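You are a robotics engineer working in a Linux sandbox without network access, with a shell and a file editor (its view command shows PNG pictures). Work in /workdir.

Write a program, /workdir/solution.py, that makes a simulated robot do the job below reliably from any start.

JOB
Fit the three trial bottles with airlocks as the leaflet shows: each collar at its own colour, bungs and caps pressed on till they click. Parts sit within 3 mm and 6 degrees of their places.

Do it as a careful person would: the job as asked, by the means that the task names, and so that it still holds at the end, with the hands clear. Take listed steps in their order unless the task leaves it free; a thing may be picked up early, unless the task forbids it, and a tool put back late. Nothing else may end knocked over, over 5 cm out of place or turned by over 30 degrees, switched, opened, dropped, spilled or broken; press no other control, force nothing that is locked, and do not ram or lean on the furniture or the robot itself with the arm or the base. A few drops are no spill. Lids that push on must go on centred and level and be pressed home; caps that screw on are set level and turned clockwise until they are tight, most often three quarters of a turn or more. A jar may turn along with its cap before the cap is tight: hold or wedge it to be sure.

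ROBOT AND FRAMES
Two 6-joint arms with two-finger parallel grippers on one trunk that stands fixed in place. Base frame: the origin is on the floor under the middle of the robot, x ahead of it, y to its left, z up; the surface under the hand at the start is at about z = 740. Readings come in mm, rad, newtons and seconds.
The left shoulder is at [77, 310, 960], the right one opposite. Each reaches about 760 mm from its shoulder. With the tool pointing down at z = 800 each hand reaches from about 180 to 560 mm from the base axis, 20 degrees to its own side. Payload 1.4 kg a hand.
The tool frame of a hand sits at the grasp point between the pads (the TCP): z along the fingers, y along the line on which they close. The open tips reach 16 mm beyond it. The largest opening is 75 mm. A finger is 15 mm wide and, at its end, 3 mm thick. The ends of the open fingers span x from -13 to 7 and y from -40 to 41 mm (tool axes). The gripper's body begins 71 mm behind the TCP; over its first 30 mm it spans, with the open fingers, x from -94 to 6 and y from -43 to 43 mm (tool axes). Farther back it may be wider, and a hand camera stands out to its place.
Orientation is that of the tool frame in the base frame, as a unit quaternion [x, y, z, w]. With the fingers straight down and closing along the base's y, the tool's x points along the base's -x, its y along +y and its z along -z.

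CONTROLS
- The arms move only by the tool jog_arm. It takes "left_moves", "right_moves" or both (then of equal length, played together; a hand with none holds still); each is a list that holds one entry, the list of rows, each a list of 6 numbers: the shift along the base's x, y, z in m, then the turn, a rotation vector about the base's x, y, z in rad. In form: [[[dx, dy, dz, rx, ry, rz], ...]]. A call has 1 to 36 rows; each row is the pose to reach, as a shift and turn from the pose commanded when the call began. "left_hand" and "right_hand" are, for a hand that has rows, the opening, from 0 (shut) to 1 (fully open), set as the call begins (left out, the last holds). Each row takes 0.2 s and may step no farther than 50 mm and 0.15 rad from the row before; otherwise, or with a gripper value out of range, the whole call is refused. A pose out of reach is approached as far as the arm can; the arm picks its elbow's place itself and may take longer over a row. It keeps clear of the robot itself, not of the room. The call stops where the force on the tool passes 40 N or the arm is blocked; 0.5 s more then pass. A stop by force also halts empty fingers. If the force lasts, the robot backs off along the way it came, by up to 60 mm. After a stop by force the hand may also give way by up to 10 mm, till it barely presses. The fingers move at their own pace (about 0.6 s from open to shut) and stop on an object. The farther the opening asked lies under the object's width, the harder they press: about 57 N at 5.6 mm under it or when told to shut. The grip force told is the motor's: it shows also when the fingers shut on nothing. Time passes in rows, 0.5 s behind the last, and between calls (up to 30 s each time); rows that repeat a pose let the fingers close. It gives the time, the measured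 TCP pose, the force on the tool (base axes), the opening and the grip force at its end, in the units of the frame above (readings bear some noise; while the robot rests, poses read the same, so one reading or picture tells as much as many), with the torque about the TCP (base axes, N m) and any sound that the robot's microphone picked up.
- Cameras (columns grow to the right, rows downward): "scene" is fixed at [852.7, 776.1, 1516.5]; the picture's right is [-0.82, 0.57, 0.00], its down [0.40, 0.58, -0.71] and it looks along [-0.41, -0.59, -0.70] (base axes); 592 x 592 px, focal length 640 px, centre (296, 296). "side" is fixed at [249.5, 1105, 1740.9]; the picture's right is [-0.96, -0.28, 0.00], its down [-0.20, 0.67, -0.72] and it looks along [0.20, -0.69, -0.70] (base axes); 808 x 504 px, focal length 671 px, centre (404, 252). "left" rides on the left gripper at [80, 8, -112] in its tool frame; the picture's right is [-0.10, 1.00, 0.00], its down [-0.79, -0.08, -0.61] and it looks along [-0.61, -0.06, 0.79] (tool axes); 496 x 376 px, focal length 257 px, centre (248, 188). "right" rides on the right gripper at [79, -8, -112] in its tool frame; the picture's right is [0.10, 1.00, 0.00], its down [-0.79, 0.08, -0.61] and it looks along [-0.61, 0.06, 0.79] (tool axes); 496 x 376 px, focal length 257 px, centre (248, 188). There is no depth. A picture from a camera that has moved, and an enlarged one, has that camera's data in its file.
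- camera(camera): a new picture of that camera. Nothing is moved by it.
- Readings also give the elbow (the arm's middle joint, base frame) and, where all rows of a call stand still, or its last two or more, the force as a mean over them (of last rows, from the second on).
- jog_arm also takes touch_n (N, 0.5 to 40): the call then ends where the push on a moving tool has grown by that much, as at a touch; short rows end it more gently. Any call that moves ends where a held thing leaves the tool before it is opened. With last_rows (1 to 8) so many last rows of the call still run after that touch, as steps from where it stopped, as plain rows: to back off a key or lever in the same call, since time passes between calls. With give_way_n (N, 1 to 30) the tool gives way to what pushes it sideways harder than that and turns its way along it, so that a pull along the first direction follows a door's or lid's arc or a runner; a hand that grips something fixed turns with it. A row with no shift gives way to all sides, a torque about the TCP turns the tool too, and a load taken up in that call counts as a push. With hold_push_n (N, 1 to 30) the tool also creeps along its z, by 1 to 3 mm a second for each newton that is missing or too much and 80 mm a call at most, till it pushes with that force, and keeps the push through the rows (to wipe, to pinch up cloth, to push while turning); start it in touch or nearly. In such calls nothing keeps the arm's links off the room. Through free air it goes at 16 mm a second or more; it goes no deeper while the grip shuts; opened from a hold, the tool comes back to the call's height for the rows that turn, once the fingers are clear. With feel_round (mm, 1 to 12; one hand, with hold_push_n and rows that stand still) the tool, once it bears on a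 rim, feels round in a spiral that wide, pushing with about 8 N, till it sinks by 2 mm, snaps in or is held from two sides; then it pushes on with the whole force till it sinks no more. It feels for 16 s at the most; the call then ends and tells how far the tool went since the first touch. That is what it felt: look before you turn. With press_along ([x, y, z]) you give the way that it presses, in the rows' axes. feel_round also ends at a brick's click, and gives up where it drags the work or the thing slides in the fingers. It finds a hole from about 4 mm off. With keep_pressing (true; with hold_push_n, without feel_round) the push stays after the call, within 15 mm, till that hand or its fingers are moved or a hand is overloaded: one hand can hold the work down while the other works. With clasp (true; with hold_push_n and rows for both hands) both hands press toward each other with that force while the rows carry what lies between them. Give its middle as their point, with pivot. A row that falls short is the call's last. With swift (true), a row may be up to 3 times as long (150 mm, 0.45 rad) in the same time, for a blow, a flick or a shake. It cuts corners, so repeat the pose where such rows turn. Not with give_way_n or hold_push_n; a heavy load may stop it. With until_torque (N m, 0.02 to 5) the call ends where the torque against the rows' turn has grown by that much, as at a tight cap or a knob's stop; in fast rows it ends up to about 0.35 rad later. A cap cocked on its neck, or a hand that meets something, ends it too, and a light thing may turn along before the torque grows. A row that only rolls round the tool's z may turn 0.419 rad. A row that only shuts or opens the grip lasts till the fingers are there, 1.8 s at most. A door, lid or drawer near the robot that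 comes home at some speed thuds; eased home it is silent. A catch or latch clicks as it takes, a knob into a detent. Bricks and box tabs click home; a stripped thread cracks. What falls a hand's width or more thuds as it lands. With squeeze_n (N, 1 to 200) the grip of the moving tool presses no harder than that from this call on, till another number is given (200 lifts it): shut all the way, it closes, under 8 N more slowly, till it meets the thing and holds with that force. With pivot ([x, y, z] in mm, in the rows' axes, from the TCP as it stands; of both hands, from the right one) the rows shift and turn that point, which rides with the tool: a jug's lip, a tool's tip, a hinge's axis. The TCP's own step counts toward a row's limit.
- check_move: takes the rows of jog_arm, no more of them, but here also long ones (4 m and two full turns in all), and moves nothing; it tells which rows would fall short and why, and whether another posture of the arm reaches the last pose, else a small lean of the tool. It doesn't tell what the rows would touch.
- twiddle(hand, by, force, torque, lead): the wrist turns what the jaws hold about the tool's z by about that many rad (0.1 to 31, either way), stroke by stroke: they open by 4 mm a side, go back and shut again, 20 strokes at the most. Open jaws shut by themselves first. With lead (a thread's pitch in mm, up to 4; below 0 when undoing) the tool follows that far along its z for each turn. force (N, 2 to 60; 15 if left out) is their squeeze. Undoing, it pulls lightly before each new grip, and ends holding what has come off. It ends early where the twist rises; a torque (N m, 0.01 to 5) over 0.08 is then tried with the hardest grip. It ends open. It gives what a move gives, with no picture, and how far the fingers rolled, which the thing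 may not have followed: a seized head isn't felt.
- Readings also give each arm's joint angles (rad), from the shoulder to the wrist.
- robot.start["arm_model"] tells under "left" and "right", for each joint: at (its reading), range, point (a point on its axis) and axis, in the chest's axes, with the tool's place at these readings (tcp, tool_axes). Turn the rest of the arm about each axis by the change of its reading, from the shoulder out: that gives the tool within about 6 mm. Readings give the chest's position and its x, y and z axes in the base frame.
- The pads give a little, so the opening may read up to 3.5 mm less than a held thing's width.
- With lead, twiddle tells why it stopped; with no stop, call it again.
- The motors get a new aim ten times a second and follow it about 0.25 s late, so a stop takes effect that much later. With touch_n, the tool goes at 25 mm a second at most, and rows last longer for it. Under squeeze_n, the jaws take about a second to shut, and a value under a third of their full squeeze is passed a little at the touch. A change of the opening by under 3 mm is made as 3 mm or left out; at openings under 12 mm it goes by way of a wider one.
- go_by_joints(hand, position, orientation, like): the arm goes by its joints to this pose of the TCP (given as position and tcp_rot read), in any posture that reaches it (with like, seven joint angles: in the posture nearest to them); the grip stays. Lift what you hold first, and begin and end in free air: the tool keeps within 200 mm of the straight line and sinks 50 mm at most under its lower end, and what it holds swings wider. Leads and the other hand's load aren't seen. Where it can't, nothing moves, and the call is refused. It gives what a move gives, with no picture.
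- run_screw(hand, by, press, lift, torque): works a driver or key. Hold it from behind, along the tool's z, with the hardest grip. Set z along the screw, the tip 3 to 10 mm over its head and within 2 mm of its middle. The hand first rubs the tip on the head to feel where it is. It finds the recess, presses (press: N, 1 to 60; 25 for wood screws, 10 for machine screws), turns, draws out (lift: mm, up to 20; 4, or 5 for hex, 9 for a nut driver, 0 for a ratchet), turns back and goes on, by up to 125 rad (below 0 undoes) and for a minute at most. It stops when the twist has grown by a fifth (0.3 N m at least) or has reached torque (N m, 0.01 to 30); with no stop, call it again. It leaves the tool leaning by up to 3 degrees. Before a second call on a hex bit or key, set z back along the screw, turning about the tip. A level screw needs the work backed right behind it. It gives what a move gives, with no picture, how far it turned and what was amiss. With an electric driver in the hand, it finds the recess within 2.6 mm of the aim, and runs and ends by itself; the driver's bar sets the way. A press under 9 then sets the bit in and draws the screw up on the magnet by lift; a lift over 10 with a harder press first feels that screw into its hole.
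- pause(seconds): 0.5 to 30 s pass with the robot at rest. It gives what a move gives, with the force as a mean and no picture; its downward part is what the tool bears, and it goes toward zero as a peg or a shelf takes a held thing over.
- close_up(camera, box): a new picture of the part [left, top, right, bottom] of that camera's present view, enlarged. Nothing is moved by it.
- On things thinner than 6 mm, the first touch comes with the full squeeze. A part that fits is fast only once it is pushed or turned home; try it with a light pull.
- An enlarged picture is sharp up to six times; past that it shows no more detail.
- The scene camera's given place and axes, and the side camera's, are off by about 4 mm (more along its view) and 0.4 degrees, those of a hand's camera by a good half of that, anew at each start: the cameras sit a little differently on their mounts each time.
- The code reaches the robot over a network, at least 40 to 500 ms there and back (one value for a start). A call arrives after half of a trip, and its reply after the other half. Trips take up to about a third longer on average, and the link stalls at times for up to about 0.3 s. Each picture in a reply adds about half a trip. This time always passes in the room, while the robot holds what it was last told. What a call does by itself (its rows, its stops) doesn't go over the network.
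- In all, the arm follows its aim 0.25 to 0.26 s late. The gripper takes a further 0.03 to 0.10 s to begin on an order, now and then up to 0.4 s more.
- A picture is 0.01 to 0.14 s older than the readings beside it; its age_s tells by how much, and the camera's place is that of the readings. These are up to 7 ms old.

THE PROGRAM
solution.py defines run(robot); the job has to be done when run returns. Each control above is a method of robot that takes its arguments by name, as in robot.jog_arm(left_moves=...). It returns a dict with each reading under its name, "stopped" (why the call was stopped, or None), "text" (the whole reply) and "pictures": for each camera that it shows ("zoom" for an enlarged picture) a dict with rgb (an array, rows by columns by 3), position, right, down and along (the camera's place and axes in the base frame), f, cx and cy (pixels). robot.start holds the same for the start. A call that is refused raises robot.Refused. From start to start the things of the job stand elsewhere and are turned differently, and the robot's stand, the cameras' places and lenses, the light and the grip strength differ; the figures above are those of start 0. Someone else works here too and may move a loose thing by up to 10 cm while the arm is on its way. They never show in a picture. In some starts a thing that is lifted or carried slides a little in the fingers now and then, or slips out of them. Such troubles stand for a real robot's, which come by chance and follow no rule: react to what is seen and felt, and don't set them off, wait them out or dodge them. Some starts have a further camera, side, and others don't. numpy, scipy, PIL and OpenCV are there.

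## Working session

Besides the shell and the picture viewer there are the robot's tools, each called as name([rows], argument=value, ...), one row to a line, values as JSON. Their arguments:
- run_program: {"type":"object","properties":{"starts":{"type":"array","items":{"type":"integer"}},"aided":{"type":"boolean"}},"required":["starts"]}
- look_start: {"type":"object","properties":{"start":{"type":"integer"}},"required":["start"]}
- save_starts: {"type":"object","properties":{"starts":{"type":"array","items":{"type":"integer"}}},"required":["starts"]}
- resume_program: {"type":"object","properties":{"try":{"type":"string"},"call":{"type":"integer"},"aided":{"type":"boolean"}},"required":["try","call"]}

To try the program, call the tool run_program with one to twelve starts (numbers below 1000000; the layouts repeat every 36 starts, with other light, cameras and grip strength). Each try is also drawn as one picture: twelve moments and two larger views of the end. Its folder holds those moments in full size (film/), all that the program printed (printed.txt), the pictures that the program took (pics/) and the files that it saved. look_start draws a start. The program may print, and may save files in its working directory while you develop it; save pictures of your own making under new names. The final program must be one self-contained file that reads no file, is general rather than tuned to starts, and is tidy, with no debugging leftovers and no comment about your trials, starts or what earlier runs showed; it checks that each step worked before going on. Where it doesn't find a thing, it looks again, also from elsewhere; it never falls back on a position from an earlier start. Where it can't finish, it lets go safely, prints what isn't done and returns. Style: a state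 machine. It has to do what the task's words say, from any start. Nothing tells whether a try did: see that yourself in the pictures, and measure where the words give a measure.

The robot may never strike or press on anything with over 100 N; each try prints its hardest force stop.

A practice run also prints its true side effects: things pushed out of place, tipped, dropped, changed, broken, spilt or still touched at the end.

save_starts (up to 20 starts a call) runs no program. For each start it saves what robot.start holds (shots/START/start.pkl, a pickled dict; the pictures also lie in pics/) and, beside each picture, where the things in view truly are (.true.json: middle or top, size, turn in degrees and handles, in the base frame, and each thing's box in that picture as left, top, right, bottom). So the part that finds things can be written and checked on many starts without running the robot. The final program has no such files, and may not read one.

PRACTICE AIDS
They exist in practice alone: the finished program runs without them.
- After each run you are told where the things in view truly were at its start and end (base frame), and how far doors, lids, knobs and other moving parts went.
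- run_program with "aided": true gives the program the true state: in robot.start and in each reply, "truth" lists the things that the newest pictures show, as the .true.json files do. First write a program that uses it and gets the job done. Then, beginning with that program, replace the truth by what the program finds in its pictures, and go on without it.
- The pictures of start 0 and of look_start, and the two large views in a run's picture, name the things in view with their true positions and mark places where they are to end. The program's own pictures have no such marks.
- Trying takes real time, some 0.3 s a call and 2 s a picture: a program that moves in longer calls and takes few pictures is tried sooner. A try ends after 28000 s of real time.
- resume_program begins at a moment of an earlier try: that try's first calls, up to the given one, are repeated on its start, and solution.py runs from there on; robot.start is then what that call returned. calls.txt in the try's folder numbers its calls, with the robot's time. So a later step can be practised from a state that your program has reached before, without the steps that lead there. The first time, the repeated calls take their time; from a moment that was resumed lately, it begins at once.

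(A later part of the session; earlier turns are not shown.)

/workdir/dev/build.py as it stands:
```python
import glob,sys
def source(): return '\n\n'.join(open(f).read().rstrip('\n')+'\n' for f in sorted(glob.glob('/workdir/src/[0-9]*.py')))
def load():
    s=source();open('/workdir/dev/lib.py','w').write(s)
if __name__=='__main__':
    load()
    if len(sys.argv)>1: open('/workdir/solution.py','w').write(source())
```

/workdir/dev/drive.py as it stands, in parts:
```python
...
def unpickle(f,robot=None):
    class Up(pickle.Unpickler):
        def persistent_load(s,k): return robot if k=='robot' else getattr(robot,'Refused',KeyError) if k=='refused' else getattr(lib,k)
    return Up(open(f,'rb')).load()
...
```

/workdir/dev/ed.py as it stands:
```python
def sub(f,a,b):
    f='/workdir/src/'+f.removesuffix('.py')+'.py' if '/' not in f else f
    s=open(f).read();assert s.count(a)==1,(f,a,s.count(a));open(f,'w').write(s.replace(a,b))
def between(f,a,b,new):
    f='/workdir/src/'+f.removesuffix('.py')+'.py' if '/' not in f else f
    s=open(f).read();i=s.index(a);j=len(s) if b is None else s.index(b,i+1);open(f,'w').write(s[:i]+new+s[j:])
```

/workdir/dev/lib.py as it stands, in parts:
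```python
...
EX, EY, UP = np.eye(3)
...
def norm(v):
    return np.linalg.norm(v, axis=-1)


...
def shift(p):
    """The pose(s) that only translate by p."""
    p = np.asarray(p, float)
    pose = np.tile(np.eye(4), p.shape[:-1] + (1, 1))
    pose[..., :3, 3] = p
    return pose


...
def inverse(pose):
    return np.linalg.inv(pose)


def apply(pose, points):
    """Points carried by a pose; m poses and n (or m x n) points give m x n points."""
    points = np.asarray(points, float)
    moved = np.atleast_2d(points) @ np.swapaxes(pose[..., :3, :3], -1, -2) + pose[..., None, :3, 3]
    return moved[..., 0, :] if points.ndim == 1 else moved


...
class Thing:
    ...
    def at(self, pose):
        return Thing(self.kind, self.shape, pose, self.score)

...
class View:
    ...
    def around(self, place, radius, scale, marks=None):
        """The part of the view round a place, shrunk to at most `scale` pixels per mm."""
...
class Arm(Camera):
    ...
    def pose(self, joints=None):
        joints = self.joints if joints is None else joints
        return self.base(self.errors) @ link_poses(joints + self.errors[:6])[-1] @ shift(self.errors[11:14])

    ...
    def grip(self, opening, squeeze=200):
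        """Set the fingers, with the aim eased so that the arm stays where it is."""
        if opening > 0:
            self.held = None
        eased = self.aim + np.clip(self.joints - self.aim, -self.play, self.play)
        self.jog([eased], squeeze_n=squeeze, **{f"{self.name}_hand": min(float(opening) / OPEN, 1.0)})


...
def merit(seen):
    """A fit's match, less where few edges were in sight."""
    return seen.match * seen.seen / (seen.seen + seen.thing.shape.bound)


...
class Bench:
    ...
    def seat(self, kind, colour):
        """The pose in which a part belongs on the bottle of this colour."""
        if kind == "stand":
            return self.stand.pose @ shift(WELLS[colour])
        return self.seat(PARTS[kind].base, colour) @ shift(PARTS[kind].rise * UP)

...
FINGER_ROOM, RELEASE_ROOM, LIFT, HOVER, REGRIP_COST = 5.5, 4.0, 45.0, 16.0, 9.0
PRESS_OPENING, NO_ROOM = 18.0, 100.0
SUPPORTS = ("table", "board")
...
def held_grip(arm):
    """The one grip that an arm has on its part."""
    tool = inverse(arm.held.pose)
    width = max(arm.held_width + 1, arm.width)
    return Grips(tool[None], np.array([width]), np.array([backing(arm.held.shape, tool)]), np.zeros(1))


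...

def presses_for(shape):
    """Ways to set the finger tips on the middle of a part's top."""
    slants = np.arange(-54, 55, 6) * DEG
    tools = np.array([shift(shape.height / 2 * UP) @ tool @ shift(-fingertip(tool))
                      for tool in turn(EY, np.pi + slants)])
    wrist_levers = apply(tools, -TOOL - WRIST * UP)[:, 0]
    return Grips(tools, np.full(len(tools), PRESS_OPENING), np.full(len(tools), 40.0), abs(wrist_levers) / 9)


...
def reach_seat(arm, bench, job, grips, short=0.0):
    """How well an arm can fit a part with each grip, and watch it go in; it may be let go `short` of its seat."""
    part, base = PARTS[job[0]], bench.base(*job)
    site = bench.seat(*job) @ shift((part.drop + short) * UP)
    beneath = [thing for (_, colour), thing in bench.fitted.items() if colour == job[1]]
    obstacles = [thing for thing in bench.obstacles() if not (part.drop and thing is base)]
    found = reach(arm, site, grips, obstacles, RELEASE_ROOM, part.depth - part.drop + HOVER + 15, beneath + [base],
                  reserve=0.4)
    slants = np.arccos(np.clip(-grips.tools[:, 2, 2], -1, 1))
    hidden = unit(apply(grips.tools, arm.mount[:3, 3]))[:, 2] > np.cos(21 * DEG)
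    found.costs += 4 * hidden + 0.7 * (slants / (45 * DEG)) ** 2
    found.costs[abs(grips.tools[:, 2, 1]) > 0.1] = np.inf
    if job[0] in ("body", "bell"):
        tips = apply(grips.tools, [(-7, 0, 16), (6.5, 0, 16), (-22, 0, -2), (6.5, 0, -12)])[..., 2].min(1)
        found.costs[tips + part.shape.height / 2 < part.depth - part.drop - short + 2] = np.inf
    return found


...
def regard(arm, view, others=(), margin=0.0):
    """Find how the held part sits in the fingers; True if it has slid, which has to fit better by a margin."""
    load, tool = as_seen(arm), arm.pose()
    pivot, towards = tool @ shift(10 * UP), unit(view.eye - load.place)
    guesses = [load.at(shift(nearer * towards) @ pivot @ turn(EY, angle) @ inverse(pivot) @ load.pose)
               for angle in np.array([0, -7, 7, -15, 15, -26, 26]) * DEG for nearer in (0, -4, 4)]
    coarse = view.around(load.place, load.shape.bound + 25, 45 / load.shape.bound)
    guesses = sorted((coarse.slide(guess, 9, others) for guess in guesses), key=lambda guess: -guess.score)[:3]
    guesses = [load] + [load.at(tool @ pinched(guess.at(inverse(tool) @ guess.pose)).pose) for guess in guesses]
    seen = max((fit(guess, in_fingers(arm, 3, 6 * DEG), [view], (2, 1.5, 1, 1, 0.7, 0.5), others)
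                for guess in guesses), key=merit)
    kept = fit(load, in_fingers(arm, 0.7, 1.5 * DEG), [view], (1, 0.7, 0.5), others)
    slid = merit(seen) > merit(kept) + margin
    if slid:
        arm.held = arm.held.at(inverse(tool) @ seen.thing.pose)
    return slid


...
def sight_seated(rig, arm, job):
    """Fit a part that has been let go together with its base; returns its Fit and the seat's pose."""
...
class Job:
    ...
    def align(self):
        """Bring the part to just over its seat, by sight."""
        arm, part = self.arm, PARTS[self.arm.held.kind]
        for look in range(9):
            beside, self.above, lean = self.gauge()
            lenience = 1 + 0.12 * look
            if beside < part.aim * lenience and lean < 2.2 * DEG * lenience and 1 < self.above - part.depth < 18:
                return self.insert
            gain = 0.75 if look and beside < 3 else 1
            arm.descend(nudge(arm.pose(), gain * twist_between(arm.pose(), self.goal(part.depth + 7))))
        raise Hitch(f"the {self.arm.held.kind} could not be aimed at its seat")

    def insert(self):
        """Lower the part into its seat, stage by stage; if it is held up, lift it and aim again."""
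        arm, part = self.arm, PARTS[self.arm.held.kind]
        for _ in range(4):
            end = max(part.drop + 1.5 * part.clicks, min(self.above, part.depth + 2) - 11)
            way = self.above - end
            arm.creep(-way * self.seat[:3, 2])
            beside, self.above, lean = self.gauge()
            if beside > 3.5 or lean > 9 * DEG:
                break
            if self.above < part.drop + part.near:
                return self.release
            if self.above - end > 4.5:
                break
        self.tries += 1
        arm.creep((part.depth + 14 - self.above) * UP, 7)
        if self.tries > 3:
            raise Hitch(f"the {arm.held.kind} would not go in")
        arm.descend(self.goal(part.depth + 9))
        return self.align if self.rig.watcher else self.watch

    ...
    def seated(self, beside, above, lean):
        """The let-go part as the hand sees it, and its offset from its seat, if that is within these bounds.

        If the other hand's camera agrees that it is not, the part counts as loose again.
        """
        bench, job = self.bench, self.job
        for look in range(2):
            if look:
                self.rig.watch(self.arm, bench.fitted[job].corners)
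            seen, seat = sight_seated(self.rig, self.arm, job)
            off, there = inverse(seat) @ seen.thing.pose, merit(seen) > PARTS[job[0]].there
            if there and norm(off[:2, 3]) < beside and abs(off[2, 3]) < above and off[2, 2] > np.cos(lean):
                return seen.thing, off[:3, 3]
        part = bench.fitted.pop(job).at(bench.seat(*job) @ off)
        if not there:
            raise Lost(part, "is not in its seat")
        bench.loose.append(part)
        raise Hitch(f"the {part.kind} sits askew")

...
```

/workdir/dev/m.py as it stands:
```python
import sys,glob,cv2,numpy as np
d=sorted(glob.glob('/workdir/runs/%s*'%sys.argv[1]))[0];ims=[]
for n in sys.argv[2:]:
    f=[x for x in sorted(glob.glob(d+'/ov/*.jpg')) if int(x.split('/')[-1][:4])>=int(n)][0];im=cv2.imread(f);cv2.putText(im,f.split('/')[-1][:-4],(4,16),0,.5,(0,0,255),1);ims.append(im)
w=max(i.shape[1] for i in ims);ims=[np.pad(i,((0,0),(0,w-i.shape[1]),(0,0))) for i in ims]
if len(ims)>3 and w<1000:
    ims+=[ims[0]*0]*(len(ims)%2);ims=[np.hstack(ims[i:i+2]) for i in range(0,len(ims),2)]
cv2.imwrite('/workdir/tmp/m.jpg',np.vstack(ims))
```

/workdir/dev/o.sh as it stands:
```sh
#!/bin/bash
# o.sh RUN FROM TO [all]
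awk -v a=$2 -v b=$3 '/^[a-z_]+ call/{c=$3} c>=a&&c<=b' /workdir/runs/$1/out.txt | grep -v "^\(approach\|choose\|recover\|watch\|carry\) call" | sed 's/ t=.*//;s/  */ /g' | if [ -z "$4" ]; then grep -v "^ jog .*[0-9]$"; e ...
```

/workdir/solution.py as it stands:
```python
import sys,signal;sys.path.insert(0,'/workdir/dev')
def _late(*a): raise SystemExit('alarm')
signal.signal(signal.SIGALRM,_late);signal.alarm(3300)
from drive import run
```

```bash
cd /workdir/dev; cat > e.py <<'E'
from ed import *
sub('65_grasping','''def presses_for(shape):''','''def tips_over_foot(part, grips):
    """How far the finger tips stay above a part's foot with each grip."""
    tips = apply(grips.tools, [(-7, 0, 16), (6.5, 0, 16), (-22, 0, -2), (6.5, 0, -12)])
    return tips[..., 2].min(1) + part.shape.height / 2


def presses_for(shape):''')
sub('65_grasping','''        tips = apply(grips.tools, [(-7, 0, 16), (6.5, 0, 16), (-22, 0, -2), (6.5, 0, -12)])[..., 2].min(1)
        found.costs[tips + part.shape.height / 2 < part.depth - part.drop - short + 2] = np.inf
''','''        room = tips_over_foot(part, grips) - (part.depth - part.drop)
        found.costs += np.where(room + short < 2, np.inf, 0.5 * np.maximum(5 - room, 0))
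''')
sub('80_job','''        arm, part = self.arm, PARTS[self.arm.held.kind]
        for _ in range(4):
            end = max(part.drop + 1.5 * part.clicks, min(self.above, part.depth + 2) - 11)
''','''        arm, part = self.arm, PARTS[self.arm.held.kind]
        for _ in range(4):
            lowest = 1.5 * part.clicks
            if part.drop:  # the finger tips stay above the base, or they would catch in it as they open
                lowest = max(part.drop, part.depth + TIP_ROOM - tips_over_foot(part, held_grip(arm))[0])
            end = max(lowest, min(self.above, part.depth + 2) - 11)
''')
sub('80_job','''            if self.above < part.drop + part.near:
''','''            if self.above < max(part.drop + part.near, lowest + 2.5):
''')
sub('65_grasping','''PRESS_OPENING, NO_ROOM = 18.0, 100.0''','''PRESS_OPENING, TIP_ROOM, NO_ROOM = 18.0, 3.8, 100.0''')
sub('80_job','''        part = bench.fitted.pop(job).at(bench.seat(*job) @ off)
''','''        part, body = bench.fitted.pop(job).at(bench.seat(*job) @ off), ("body", job[1])
        if PARTS[job[0]].base == "body" and merit(sight_seated(self.rig, self.arm, body)[0]) < PARTS["body"].there:
            bench.fitted.pop(body)
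            bench.fitted.pop(("bell", job[1]), None)
''')
E
python3 e.py; ./o.sh 038_start70 70 200 all; python3 m.py 038_start70 81 93 103 109 120 143
```

```text
 route bottle [589.9 497.3 790. ] t0 left cost 1.8 slant 24 tilt 24 back 95 trim [0. 0. 0.] -> ('bottle', 'green')
 fit 81 v2 bottle m0.11/1739 d [ 3.9 -14.3 3.4 -3.3 -0.6 -0. ]
## Trying again: the bottle is not where it was.
search call 81
 found 6 bottle [665 506 790] t0 0.47
 route bottle [665.1 506.5 790. ] t0 left cost 3.5 slant 36 tilt 36 back 105 trim [0. 0. 0.] -> ('bottle', 'green')
 fit 93 v2 bottle m0.48/1752 d [ 0.9 0.4 1.9 0.2 -0.2 0.7]
 route bottle [665.1 506.5 790. ] t0 left cost 4.6 slant 35 tilt 35 back 105 trim [-0.9 -0.4 -1.9] -> ('bottle', 'green')
pick call 93
 regard 99 bottle d [ 1.2 0.2 -2.5 0.1 -0.2 -0.1]
align call 101
 fit 103 v2 bottle m0.27/865 stand m0.75/1439 rel [ 1.6 -1.8 41.7] 0.9deg base [-0.7 1.3 0. ] ERR [-0.4 -0.2 20.6] tilt 1
 fit 106 v2 bottle m0.30/878 stand m0.76/1603 rel [-0.5 -0. 26.8] 0.9deg base [-0.8 0. 0.4] ERR [-0.6 -0.5 19.5] tilt 1
insert call 106
 jog 107 l [411.3 138.5 817.2] lag [ 1. 0. -4.8] F [-10.1 5.4 27.8] w 50.6 26.1
 fit 109 v2 bottle m0.23/858 stand m0.71/1513 rel [ 3.7 -0.9 21.5] 0.7deg base [-1.4 0.6 -3.5] ERR [ 1.1 0.3 19.2] tilt 5
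 jog 110 l [413.5 139. 826.2] lag [-0.2 -0.6 2.5] F [ 0.1 -0.7 -5.6] w 50.6 26.1
 jog 111 l [413.6 137.1 835.5] lag [-5.3 1.5 -4.6] F [1.2 1.8 7.9] w 50.6 26.7
align call 112
 fit 114 v2 bottle m0.21/991 stand m0.62/2338 rel [ 5.6 -1.1 33.4] 3.2deg base [-0.6 -0.5 3. ] ERR [ 2.7 -0.8 19. ] tilt 17
 fit 117 v2 bottle m0.16/991 stand m0.65/2276 rel [ 7.7 -2. 30.6] 1.7deg base [-0.9 0.3 -0.2] ERR [ 6.6 -1.2 16.8] tilt 31
 regard 120 bottle d [ 5.3 0. 2.8 -0.4 16.3 0.4]
 fit 120 v2 bottle m0.19/1098 stand m0.65/2280 rel [ 4.4 -6.5 23.5] 16.9deg base [-0.4 1.1 -0.1] ERR [ 9.3 -2.7 6.6] tilt 45
 fit 123 v2 bottle m0.12/1071 stand m0.59/2206 rel [ 0.7 -3.9 25.2] 1.3deg base [-0.8 1.9 0.8] ERR [10.6 -4.2 4.2] tilt 43
 fit 127 v3 bottle m0.10/1100 stand m0.61/2941 rel [-8. 2.8 17.2] 3.4deg base [ 0.1 -0. 0.9]
 regard 131 bottle d [ 5.6 -0.1 -2.8 -0.1 15.7 0.1]
 fit 131 v3 bottle m0.14/1337 stand m0.66/2809 rel [-14.6 10.5 14.1] 19.1deg base [ 0.8 -1.2 1.1] ERR [ 6.7 -2.5 -2.1] tilt 57
 regard 135 bottle d [-1.5 -0.1 0.5 -0. 26.7 0.4]
 fit 135 v3 bottle m0.16/1870 stand m0.65/2992 rel [-5. 2.7 24.5] 28.5deg base [-0.3 -0.1 1. ] ERR [ 3.7 -0.5 0.4] tilt 43
 jog 136 l [417.8 134.8 839.4] lag [-9.7 4.9 10. ] F [-1.4 0.5 1. ] w 50.4 27.8 left hand out of reach, approached as far as the arm can: row 6 (row 6: joint 4 at its end (1 is at the should
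 regard 139 bottle d [ 0.2 0. -1.5 -0.2 12.7 -0.7]
 fit 139 v3 bottle m0.45/1845 stand m0.64/2828 rel [ 3.8 -3. 27.1] 35.9deg base [2. 0.7 0.5] ERR [-1.3 0.1 0.7] tilt 37
 jog 140 l [419.7 131.7 842.1] lag [-14.8 8.1 0.6] F [-0.3 1.6 -1.7] w 50.4 27.7 left hand out of reach, approached as far as the arm can: row 2 (row 2: joint 4 at its end (1 is at the shoul
 fit 143 v3 bottle m0.45/1845 stand m0.66/2820 rel [ 6.7 -4.3 29.1] 35.9deg base [-0.3 -1. 0.8] ERR [ 0.2 -0.3 0.9] tilt 36
 jog 144 l [423.2 130.6 843.2] lag [-17.6 9.5 -0.1] F [-0.2 2. 5.3] w 50.4 27.6 left hand out of reach, approached as far as the arm can: row 2 (row 2: joint 4 at its end (1 is at the should
## Trying again: the bottle could not be aimed at its seat.
set_aside call 144
 regard 146 bottle d [ 0.2 -0.1 -0.1 -0.1 0.2 -0.4]
put_down call 149
survey call 153
 found 30 bottle [654 422 766] t90 0.47; bottle [611 616 766] t90 0.55; red collar [425 503 756] t0 0.65; yellow collar [433 423 756] t0 0.62; green collar [418 583 756] t0 0.63; bung [353 3
 route bottle [356.4 270. 766. ] t90 left cost 15.5 slant 78 tilt 12 back 67 trim [0. 0. 0.] -> ('bottle', 'yellow')
 fit 196 v2 bottle m0.53/1126 d [-2.8 2. -3.9 -0.1 -0.6 -0.3]
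 route bottle [356.4 270. 766.1] t89 left cost 16.0 slant 78 tilt 11 back 67 trim [ 2.8 -2. 4. ] -> ('bottle', 'yellow')
pick call 196
 regard 201 bottle d [-0.2 0.5 -2.2 -0.2 -1.1 1.1]
```

View /workdir/tmp/m.jpg

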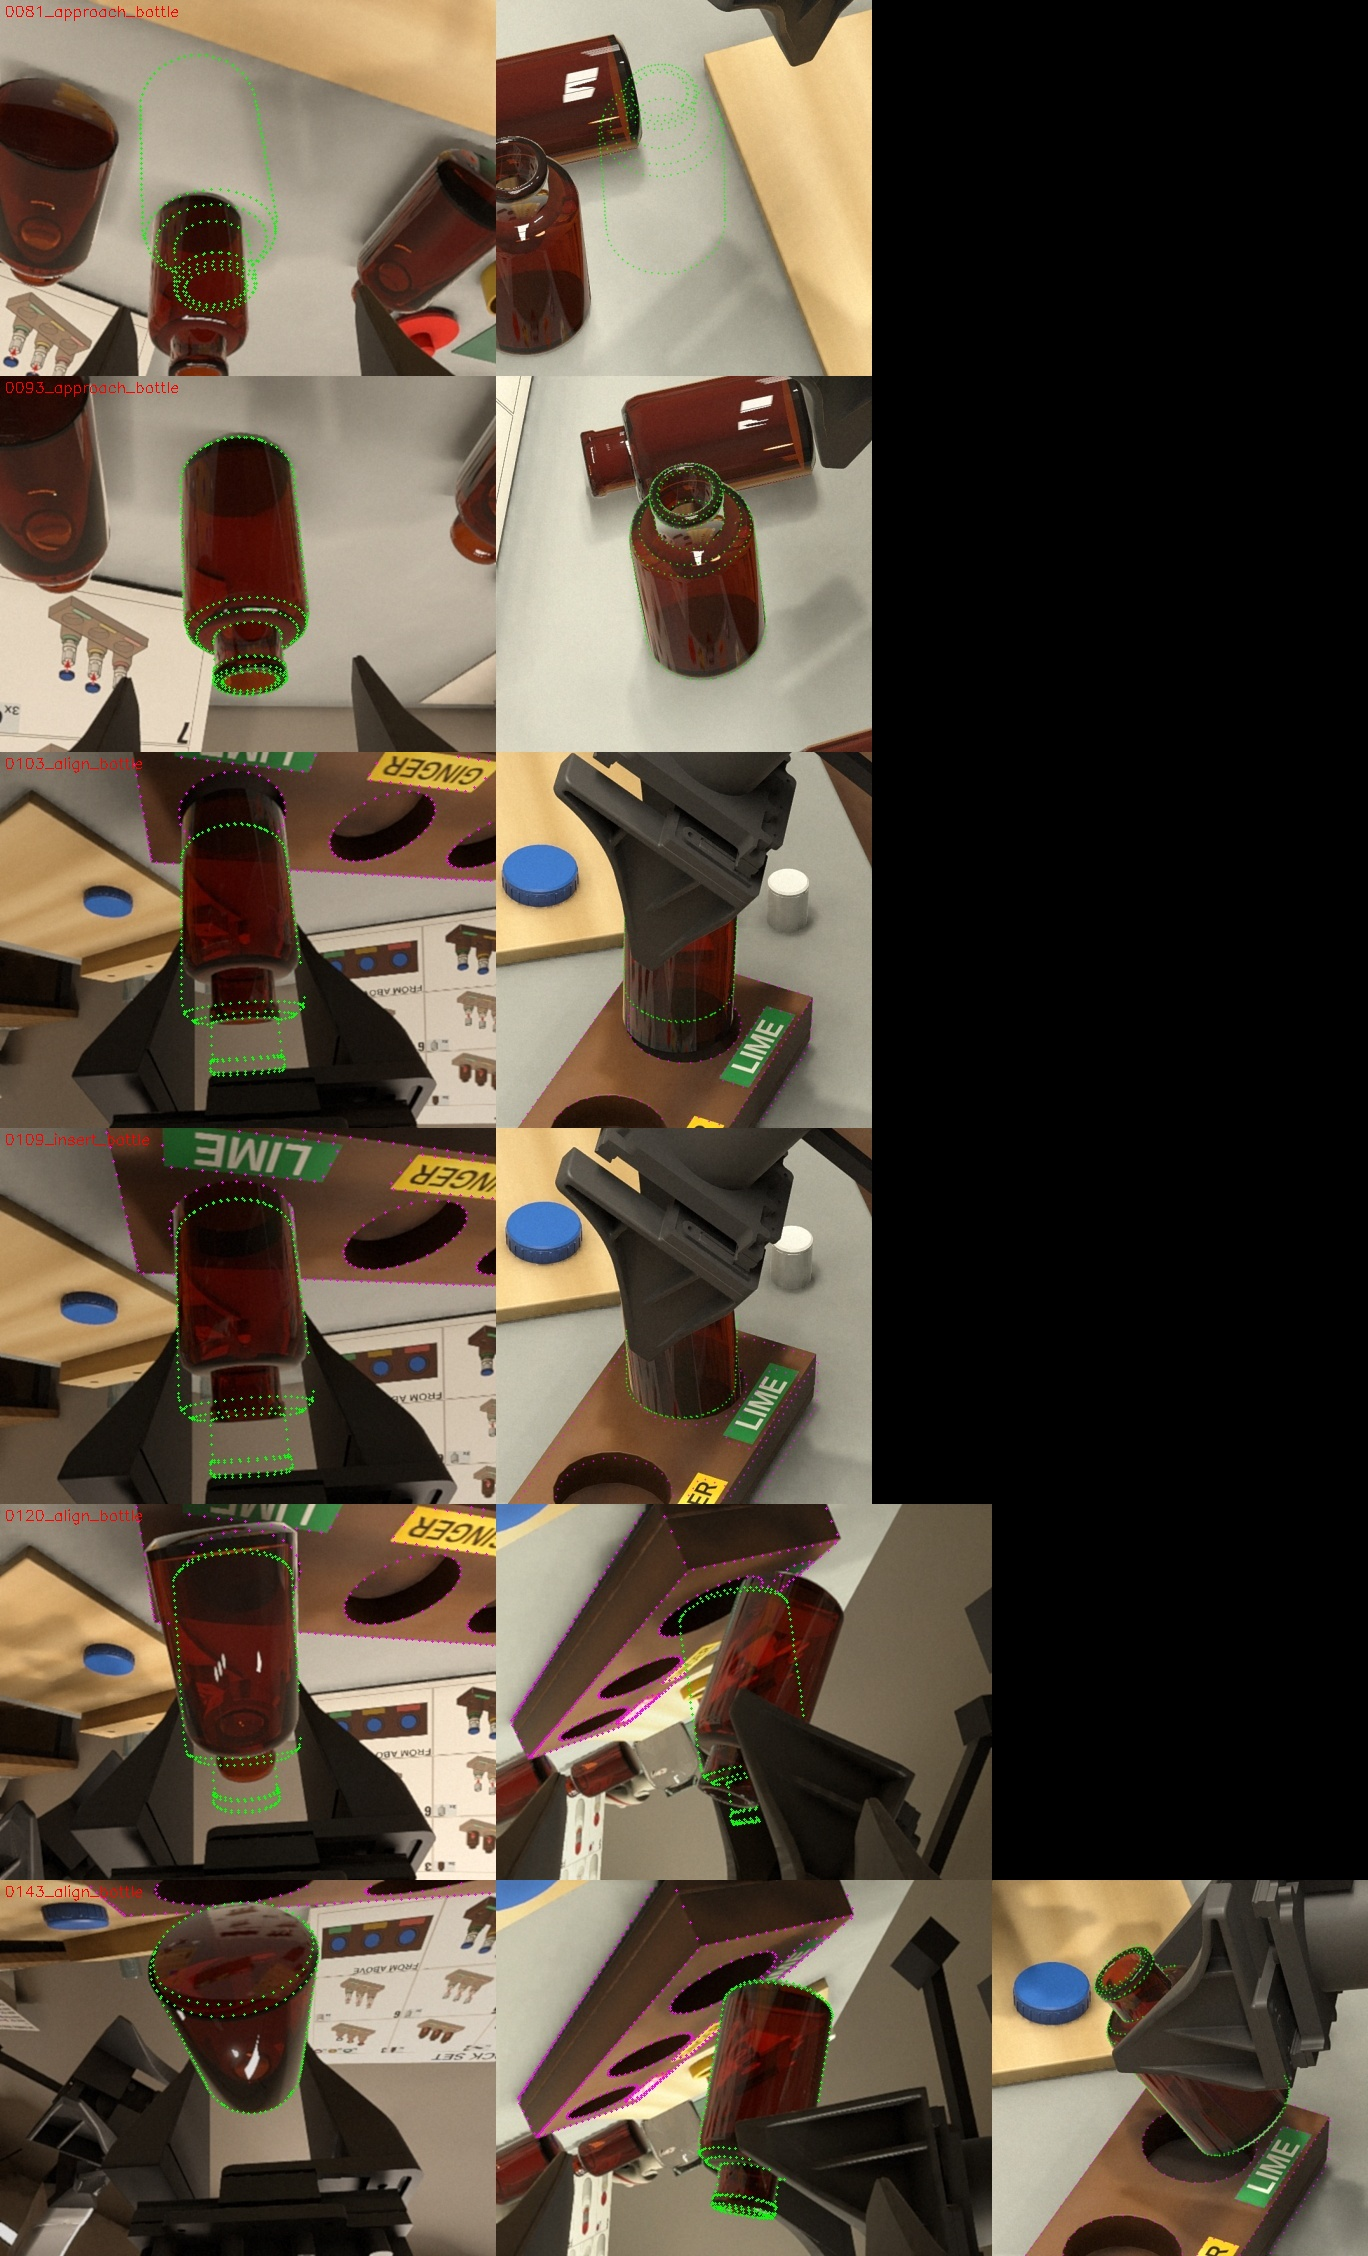

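```bash
cd /workdir; cat src/30_vision.py
```

```text
# ---------------------------------------------------------------------------------------------
# Pictures, and fitting solids to their edges
# ---------------------------------------------------------------------------------------------

def camera_pose(picture):
    axes = np.array([picture["right"], picture["down"], picture["along"]], float).T
    return shift(picture["position"]) @ turn(Rotation.from_matrix(axes).as_rotvec())


def sample(image, pixels):
    """Values of an image at pixel positions of any shape; zero outside it."""
    flat = (pixels.reshape(-1, 2) - 0.5).astype(np.float32)
    grid = np.pad(flat, ((0, 256 - len(flat) % 256), (0, 0))).reshape(-1, 256, 2)
    values = cv2.remap(image, grid, None, cv2.INTER_LINEAR)
    return values.reshape((-1,) + image.shape[2:])[:len(flat)].reshape(
        pixels.shape[:-1] + image.shape[2:])


class View:
    """A picture, its camera's pose, how well that is known, and the robot's parts before it."""

    def __init__(self, picture, pose):
        self.rgb, self.focal = picture["rgb"], picture["f"]
        self.centre = np.array([picture["cx"], picture["cy"]], float)
        self.size = np.array(self.rgb.shape[1::-1])
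        self.picture, self.pose = picture, pose
        self.doubt, self.screens, self.marks = 1.0, [], None

    @property
    def eye(self):
        return self.pose[:3, 3]

    def project(self, points):
        local = (points - self.eye) @ self.pose[:3, :3]
        return self.centre + self.focal * local[..., :2] / np.maximum(local[..., 2:], 1e-3)

    def ray(self, pixels):
        local = (np.asarray(pixels, float) - self.centre) / self.focal
        return unit(local @ self.pose[:3, :2].T + self.pose[:3, 2])

    def on_level(self, pixels, height):
        ray = self.ray(pixels)
        return self.eye + ray * (height - self.eye[2]) / np.minimum(ray[..., 2:], -1e-3)

    def scale(self, point):
        """Pixels per mm at a point."""
        return self.focal / max((point - self.eye) @ self.pose[:3, 2], 1.0)

    def shows(self, points, others=(), border=3):
        pixels = self.project(points)
        shown = ((pixels > border) & (pixels < self.size - border)).all(-1)
        shown &= (points - self.eye) @ self.pose[:3, 2] > 0
        for thing in itertools.chain(self.screens, others):
            towards = thing.place - self.eye
            if (norm(np.cross(unit(points - self.eye), towards)) < thing.shape.bound).any():
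                shown &= ~thing.hides(points, self.eye)
        return shown

    def outline(self, thing, step, others=()):
        """A thing's visible edges: their points, pixels, normals, and weights that are less where they crowd."""
        points, tangents = thing.edges(self.eye, step)
        shown = self.shows(points, others)
        points, pixels = points[shown], self.project(points[shown])
        along = unit(self.project(points + 0.1 * tangents[shown]) - pixels)
        crowding = KDTree(pixels).query_ball_point(pixels, 1.3 * step * self.scale(thing.place), return_length=True)
        return points, pixels, along[:, ::-1] * [-1, 1], 3 / np.maximum(crowding, 3)

    @cached_property
    def smooth(self):
        return cv2.GaussianBlur(self.rgb.astype(np.float32), (0, 0), 0.9)

    @cached_property
    def tensor(self):
        """Colour gradient as (cos, sin) of its doubled angle times its square, and the square."""
        dx, dy = (cv2.Sobel(self.smooth, cv2.CV_32F, k, 1 - k, scale=1 / 8) for k in (1, 0))
        return np.dstack([(dx * dx - dy * dy).sum(2), 2 * (dx * dy).sum(2),
                          (dx * dx + dy * dy).sum(2)])

    @cached_property
    def faint(self):
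        """The squared gradient at which an edge begins to stand out from the grain."""
        return max(8 * float(np.percentile(self.tensor[::3, ::3, 2], 35)), 3.0)

    @cached_property
    def directions(self):
        """Edge direction as a doubled angle, of length 1 on clear edges and 0 on blank ground."""
        return self.tensor[..., :2] / (self.tensor[..., 2:] + self.faint)

    @cached_property
    def hsv(self):
        """Hue in degrees, saturation from 0 to 1, and value, each as an image."""
        return cv2.split(cv2.cvtColor(self.smooth, cv2.COLOR_RGB2HSV))

    def around(self, place, radius, scale, marks=None):
        """The part of the view round a place, shrunk to at most `scale` pixels per mm."""
        middle, half = self.project(place), 1.15 * radius * self.scale(place)
        low = np.clip(middle - half, 0, self.size - 16).astype(int)
        high = np.clip(middle + half, low + 16, self.size).astype(int)
        factor = min(scale / self.scale(place), 1.0)

        def cut(image):
            return cv2.resize(image[low[1]:high[1], low[0]:high[0]], None, fx=factor, fy=factor,
                              interpolation=cv2.INTER_AREA)

        cx, cy = (self.centre - low) * factor
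        part = View({"rgb": cut(self.rgb), "f": self.focal * factor, "cx": cx, "cy": cy}, self.pose)
        part.doubt, part.screens, part.faint = self.doubt, self.screens, self.faint
        part.marks = None if marks is None else cut(marks.astype(np.float32))
        return part

    def agreement(self, thing, slides, others=(), even=False):
        """How well a thing's outline, and its fill with any marks, agree when slid by pixels.

        With `even`, edges of a rare direction weigh more, and a short outline counts for less.
        """
        _, pixels, normals, weights = self.outline(thing, 3 * thing.shape.step, others)
        found = sample(self.directions, pixels + slides[:, None]).reshape(len(slides), -1)
        wanted, few = doubled(normals), 15 if even else 5
        weights = evened(even * wanted, weights, few)
        scores = found @ (wanted * weights[:, None]).ravel().astype(np.float32) / (weights.sum() + few)
        if self.marks is not None:
            fill = self.project(apply(thing.pose, thing.shape.fill))
            scores += 0.4 * sample(self.marks, fill + slides[:, None]).mean(1)
        return scores

    def slide(self, thing, radius, others=()):
        """The thing slid across the line of sight to where it agrees best, and scored."""
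        scale = self.scale(thing.place)
        slides = square(int(radius * scale))
        scores = self.agreement(thing, slides, others)
        moved = shift(self.pose[:3, :2] @ slides[scores.argmax()] / scale) @ thing.pose
        return Thing(thing.kind, thing.shape, moved, float(scores.max()))

    def find_edges(self, pixels, normals, reach):
        """How far along each normal the likeliest edge lies, and how clear it is (0 to 1)."""
        steps = np.linspace(-reach - 1, reach + 1, 4 * int(min(reach, 10)) + 9)
        tensor = sample(self.tensor, pixels[:, None] + steps[:, None] * normals[:, None])
        across = (tensor[..., :2] * doubled(normals)[:, None]).sum(2)
        strength = np.maximum(across + tensor[..., 2], 0) ** 0.5
        clear = np.clip(across / (tensor[..., 2] + self.faint), 0, 1)
        left, middle, right = strength[:, :-2], strength[:, 1:-1], strength[:, 2:]
        merit = ((middle > left) & (middle >= right)) * clear[:, 1:-1] * middle ** 0.3
        merit = merit * np.exp(-(steps[1:-1] / reach) ** 2)
        best = (np.arange(len(pixels)), merit.argmax(1))
        bend = np.minimum(left[best] - 2 * middle[best] + right[best], -1e-6)
        fine = np.clip((left[best] - right[best]) / (2 * bend), -1, 1) * (steps[1] - steps[0])
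        return steps[1:-1][best[1]] + fine, clear[:, 1:-1][best] * (merit[best] > 0)


def square(half):
    steps = np.arange(-half, half + 1)
    return np.stack(np.meshgrid(steps, steps), -1).reshape(-1, 2)


def doubled(normals):
    return np.stack([normals[..., 0] ** 2 - normals[..., 1] ** 2,
                     2 * normals[..., 0] * normals[..., 1]], -1)


def evened(directions, weights, few):
    """The weights of edge points, raised for rare directions (doubled angles) and lowered for common ones."""
    return weights / (1 + directions @ (weights @ directions) / (weights.sum() + few))


@dataclass
class Fit:
    """A fitted thing, the share of its visible edges that were found, and their length."""
    thing: Thing
    match: float
    seen: float
    covariance: np.ndarray


def edge_equations(thing, view, middle, slack, reach, others):
    """One equation for each edge point, in the thing's twist and the picture's slide, swell and roll."""
    points, pixels, normals, weights = view.outline(thing, thing.shape.step, others)
    scale, outward = view.scale(middle), pixels - view.project(middle)
    modes = np.stack([0 * outward + [scale, 0], 0 * outward + [0, scale], outward, outward[:, ::-1] * [-1, 1]], 1)
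    sliding, pixels = (modes * normals[:, None]).sum(2), pixels + slack @ modes
    window, noise = max(reach * scale, 1.5), max(0.5, 0.15 * scale)
    gaps, clear = view.find_edges(pixels, normals, window)
    depth, sight = (points - view.eye) @ view.pose[:3, 2], ((pixels - view.centre) * normals).sum(1)
    push = np.c_[normals * view.focal, -sight] @ view.pose[:3, :3].T / depth[:, None]
    slopes = np.c_[push, np.cross(points - thing.place, push), sliding]
    widths = np.full(len(points), max(0.4 * window / noise, 1.2))
    return slopes / noise, gaps / noise, clear, widths, evened(doubled(normals), weights, 25)


def leeway(shifts, turns, frame=np.eye(4)):
    """A prior on a twist: how far a thing may shift and turn, along and about a frame's axes."""
    axes = frame[:3, :3]
    return block_diag(*(axes / np.square(spread) @ axes.T for spread in (shifts, turns)))


def first_slack(things, view, others):
    """The slide (mm) within a view's doubt that best lays the things on their edges; no swell or roll."""
    if view.doubt < 1.5:
        return np.zeros(4)
    bound = max(norm(thing.place - things[0].place) + thing.shape.bound for thing in things)
    coarse = view.around(things[0].place, bound + 2 * view.doubt, np.clip(60 / things[0].shape.bound, 0.6, 1.8))
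    scale = coarse.scale(things[0].place)
    slides = square(int(2 * view.doubt * scale))
    scores = np.mean([coarse.agreement(thing, slides, others) for thing in things], axis=0)
    return np.r_[slides[np.argmax(scores - 0.02 * (norm(slides) / scale / view.doubt) ** 2)] / scale, 0, 0]


def fit_together(things, leeways, views, reaches, others=()):
    """Move things till their edges lie on those in the pictures; returns a Fit for each.

    reaches: how far to look for edges (mm), round by round. Each picture may slide by its doubt
    and swell and roll a little, for all things alike, so that their relative places come out better than
    the cameras' poses are known.
    """
    anchors, count = things, 6 * len(things)
    doubts = [view.doubt * np.array([1, 1, 0.002, 0.002]) + [0, 0, 0.003, 0] for view in views]
    prior = block_diag(*leeways, np.diag(np.ravel(doubts) ** -2))
    slack = np.array([first_slack(things, view, others) for view in views])
    for reach in reaches:
        equations = []
        for (i, thing), (k, view) in itertools.product(enumerate(things), enumerate(views)):
            screens = list(others) + things[:i] + things[i + 1:]
            slopes, *rest = edge_equations(thing, view, anchors[0].place, slack[k], reach, screens)
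            rows = np.zeros((len(slopes), len(prior)))
            rows[:, np.r_[6 * i:6 * i + 6, count + 4 * k:count + 4 * k + 4]] = slopes
            equations.append((rows, *rest, np.full(len(rows), i)))
        rows, gaps, weights, widths, shares, owners = map(np.concatenate, zip(*equations))
        state = np.concatenate([twist_between(anchor.pose, thing.pose)
                                for anchor, thing in zip(anchors, things)] + [slack.ravel()])
        change = np.zeros(len(prior))
        for _ in range(4):
            trust = weights / (1 + ((gaps - rows @ change) / widths) ** 2) ** 2
            hessian = rows.T @ (rows * trust[:, None]) / 4 + prior
            change = np.linalg.solve(hessian, rows.T @ (trust * gaps) / 4 - prior @ state)
        things = [thing.at(nudge(thing.pose, change[6 * i:6 * i + 6])) for i, thing in enumerate(things)]
        slack = slack + change[count:].reshape(-1, 4)
    found, covariance = np.sqrt(weights) * (abs(gaps - rows @ change) < 1.5), np.linalg.inv(hessian)
    fits = []
    for i, thing in enumerate(things):
        own, block = owners == i, slice(6 * i, 6 * i + 6)
        match = found[own] @ shares[own] / max(shares[own].sum(), 1)
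        fits.append(Fit(thing, match, own.sum() * thing.shape.step, covariance[block, block]))
    return fits


def fit(thing, prior, views, reaches, others=()):
    return fit_together([thing], [prior], views, reaches, others)[0]


def best_fit(guesses, views, radius, prior, reaches, others=(), count=4):
    """Slide each guess over the first view, fit the likeliest to all, and return the best."""
    coarse = views[0].around(guesses[0].place, guesses[0].shape.bound + 1.5 * radius, 0.7)
    slid = sorted((coarse.slide(guess, radius, others) for guess in guesses), key=lambda thing: -thing.score)
    return max((fit(thing, prior, views, reaches, others) for thing in slid[:count]),
               key=lambda seen: seen.match)


def best_shift(thing, shifts, views, others=()):
    """The thing shifted by the one of these vectors that most views bear out, and scored."""
    scores = np.zeros(len(shifts))
    for view in views:
        slack = square(int(round(view.doubt * view.scale(thing.place) * 0.7)))
        slides = view.project(thing.place + shifts)[:, None] - view.project(thing.place) + slack
        scores += view.agreement(thing, slides.reshape(-1, 2), others).reshape(len(shifts), -1).max(1)
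    return Thing(thing.kind, thing.shape, shift(shifts[scores.argmax()]) @ thing.pose, scores.max())


def best_offset(anchor, thing, ways, spread, views, others):
    """The one of these shifts of a thing against an anchor that the views together bear out best."""
    middle = max(anchor.place, thing.place, key=lambda place: place[2]) - 25 * UP
    scores = -0.02 * (norm(ways) / spread) ** 2
    for view in views:
        coarse = view.around(middle, 90, 1.6)
        scale, slides = coarse.scale(middle), coarse.project(middle + ways) - coarse.project(middle)
        slack, half = int(2.2 * view.doubt * scale), int(abs(slides).max()) + 1
        on_anchor = coarse.agreement(anchor, square(slack), [*others, thing], even=True)
        on_anchor -= 0.02 * (norm(square(slack)) / scale / view.doubt) ** 2
        on_thing = coarse.agreement(thing, square(slack + half), [*others, anchor], even=True)
        windows = sliding_window_view(on_thing.reshape(2 * (slack + half) + 1, -1), (2 * slack + 1,) * 2)
        both = (windows + on_anchor.reshape(windows.shape[2:])).max((2, 3))
        scores += sample(both, slides + half + 0.5)
    return ways[scores.argmax()]
```

```bash
cd /workdir/dev; cat > t_regard.py <<'E'
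import glob,sys,copy
from drive import *
res={}
for d in sorted(glob.glob('/workdir/runs/038*')):
    cks=sorted(glob.glob(d+'/ck/*_align.pkl'))
    for f in cks[int(d[-1])%3::3]:
        job,name,n=unpickle(f);arm=job.arm
        o=[x for x in sorted(glob.glob(d+'/ov/*_align_*.pkl')) if int(x.split('/')[-1][:4])>n][0]
        things,F,views,others=unpickle(o)
        if merit(F[0])<0.27: continue
        true=F[0].thing.at(F[0].thing.pose);true.shape=arm.held.shape;k=true.kind.split()[-1]
        row=[]
        for up in (0,8,14,20,27):
            if up>true.shape.bound: continue
            arm.held=true.at(inverse(arm.pose())@shift(up*UP)@true.pose)
            t0=time.process_time();regard(arm,views[0],list(others)+[F[1].thing],0.07)
            e=norm(arm.load().place-true.place);res.setdefault((k,up),[]).append((e,time.process_time()-t0))
for k in sorted(res):
    e=np.array(res[k]);print(k,len(e),'bad',(e[:,0]>4).sum(),np.sort(e[:,0])[-3:],'t %.2f'%e[:,1].mean())
E
python3 build.py; time python3 t_regard.py
```

```text
('bell', 0) 7 bad 1 [0.  0.  7.1] t 0.30
('bell', 8) 7 bad 1 [0.8 2.  7.6] t 0.29
('bell', 14) 7 bad 6 [22.4 22.9 23.5] t 0.28
('body', 0) 7 bad 0 [0. 0. 0.] t 0.40
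('body', 8) 7 bad 0 [2.2 2.9 3.8] t 0.39
('body', 14) 7 bad 6 [10.2 14.  14. ] t 0.38
('body', 20) 7 bad 7 [20.  20.2 28.4] t 0.39
('body', 27) 7 bad 7 [28.4 35.8 36.7] t 0.38
('bottle', 0) 7 bad 0 [0.  0.  3.3] t 0.26
('bottle', 8) 7 bad 1 [1.3 2.  8. ] t 0.25
('bottle', 14) 7 bad 6 [14.  14.  14.1] t 0.25
('bottle', 20) 7 bad 7 [20.  20.5 20.9] t 0.25
('bottle', 27) 7 bad 7 [27. 27. 27.] t 0.25
('bung', 0) 6 bad 0 [0.  0.  2.1] t 0.39
('bung', 8) 6 bad 0 [0.4 0.4 0.5] t 0.38
('bung', 14) 6 bad 3 [ 6.8 10.8 13.4] t 0.35
('bung', 20) 6 bad 5 [14.2 17.1 23.6] t 0.32
('cap', 0) 6 bad 0 [0. 0. 0.] t 0.41
('cap', 8) 6 bad 0 [0.2 1.1 1.1] t 0.39
('cap', 14) 6 bad 4 [ 9.9 12.4 13.1] t 0.38
('collar', 0) 7 bad 0 [0. 0. 0.] t 0.64
('collar', 8) 7 bad 0 [0.2 0.4 0.5] t 0.60
('collar', 14) 7 bad 2 [ 0.7 12.6 14.3] t 0.54
('collar', 20) 7 bad 7 [13.8 15.1 20.8] t 0.48
real	0m55.124s
user	1m0.500s
sys	0m0.524s
```

```bash
cd /workdir/dev; cat > e.py <<'E'
from ed import *
sub('75_looking','''    coarse = view.around(load.place, load.shape.bound + 25, 45 / load.shape.bound)
''','''    guesses += [guess.at(shift(-sunk * UP) @ guess.pose) for guess in guesses[:15:3]
                for sunk in np.arange(9, 0.6 * load.shape.bound + 4, 9)]
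    coarse = view.around(load.place, 1.5 * load.shape.bound + 20, 45 / load.shape.bound)
''')
E
python3 e.py; python3 build.py; time python3 t_regard.py
```

```text
('bell', 0) 7 bad 1 [0.  0.  7.1] t 0.33
('bell', 8) 7 bad 1 [0.6 0.8 7.6] t 0.31
('bell', 14) 7 bad 1 [0.7 1.9 6.2] t 0.32
('body', 0) 7 bad 0 [0. 0. 0.] t 0.49
('body', 8) 7 bad 0 [2.8 3.5 3.8] t 0.47
('body', 14) 7 bad 0 [3.3 3.6 3.8] t 0.47
('body', 20) 7 bad 0 [2.7 3.1 3.6] t 0.46
('body', 27) 7 bad 1 [2.7 2.9 4.5] t 0.45
('bottle', 0) 7 bad 0 [0. 0. 0.] t 0.37
('bottle', 8) 7 bad 1 [0.7 1.7 9.1] t 0.34
('bottle', 14) 7 bad 2 [0.7 9.  9. ] t 0.33
('bottle', 20) 7 bad 1 [ 0.7  1.8 13. ] t 0.33
('bottle', 27) 7 bad 1 [ 0.9  1.7 27. ] t 0.34
('bung', 0) 6 bad 0 [0.  0.  2.1] t 0.49
('bung', 8) 6 bad 0 [0.5 0.5 2.1] t 0.44
('bung', 14) 6 bad 0 [0.4 0.5 0.5] t 0.41
('bung', 20) 6 bad 2 [ 0.6 12.9 14.2] t 0.39
('cap', 0) 6 bad 0 [0. 0. 0.] t 0.48
('cap', 8) 6 bad 0 [0.3 1.1 1.6] t 0.46
('cap', 14) 6 bad 0 [0.2 1.1 1.4] t 0.45
('collar', 0) 7 bad 0 [0. 0. 0.] t 0.74
('collar', 8) 7 bad 0 [0.2 0.3 0.5] t 0.70
('collar', 14) 7 bad 0 [0.3 0.4 0.6] t 0.66
('collar', 20) 7 bad 1 [ 0.5  1.7 11.5] t 0.57
real	1m6.363s
user	1m12.768s
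sys	0m0.662s
```

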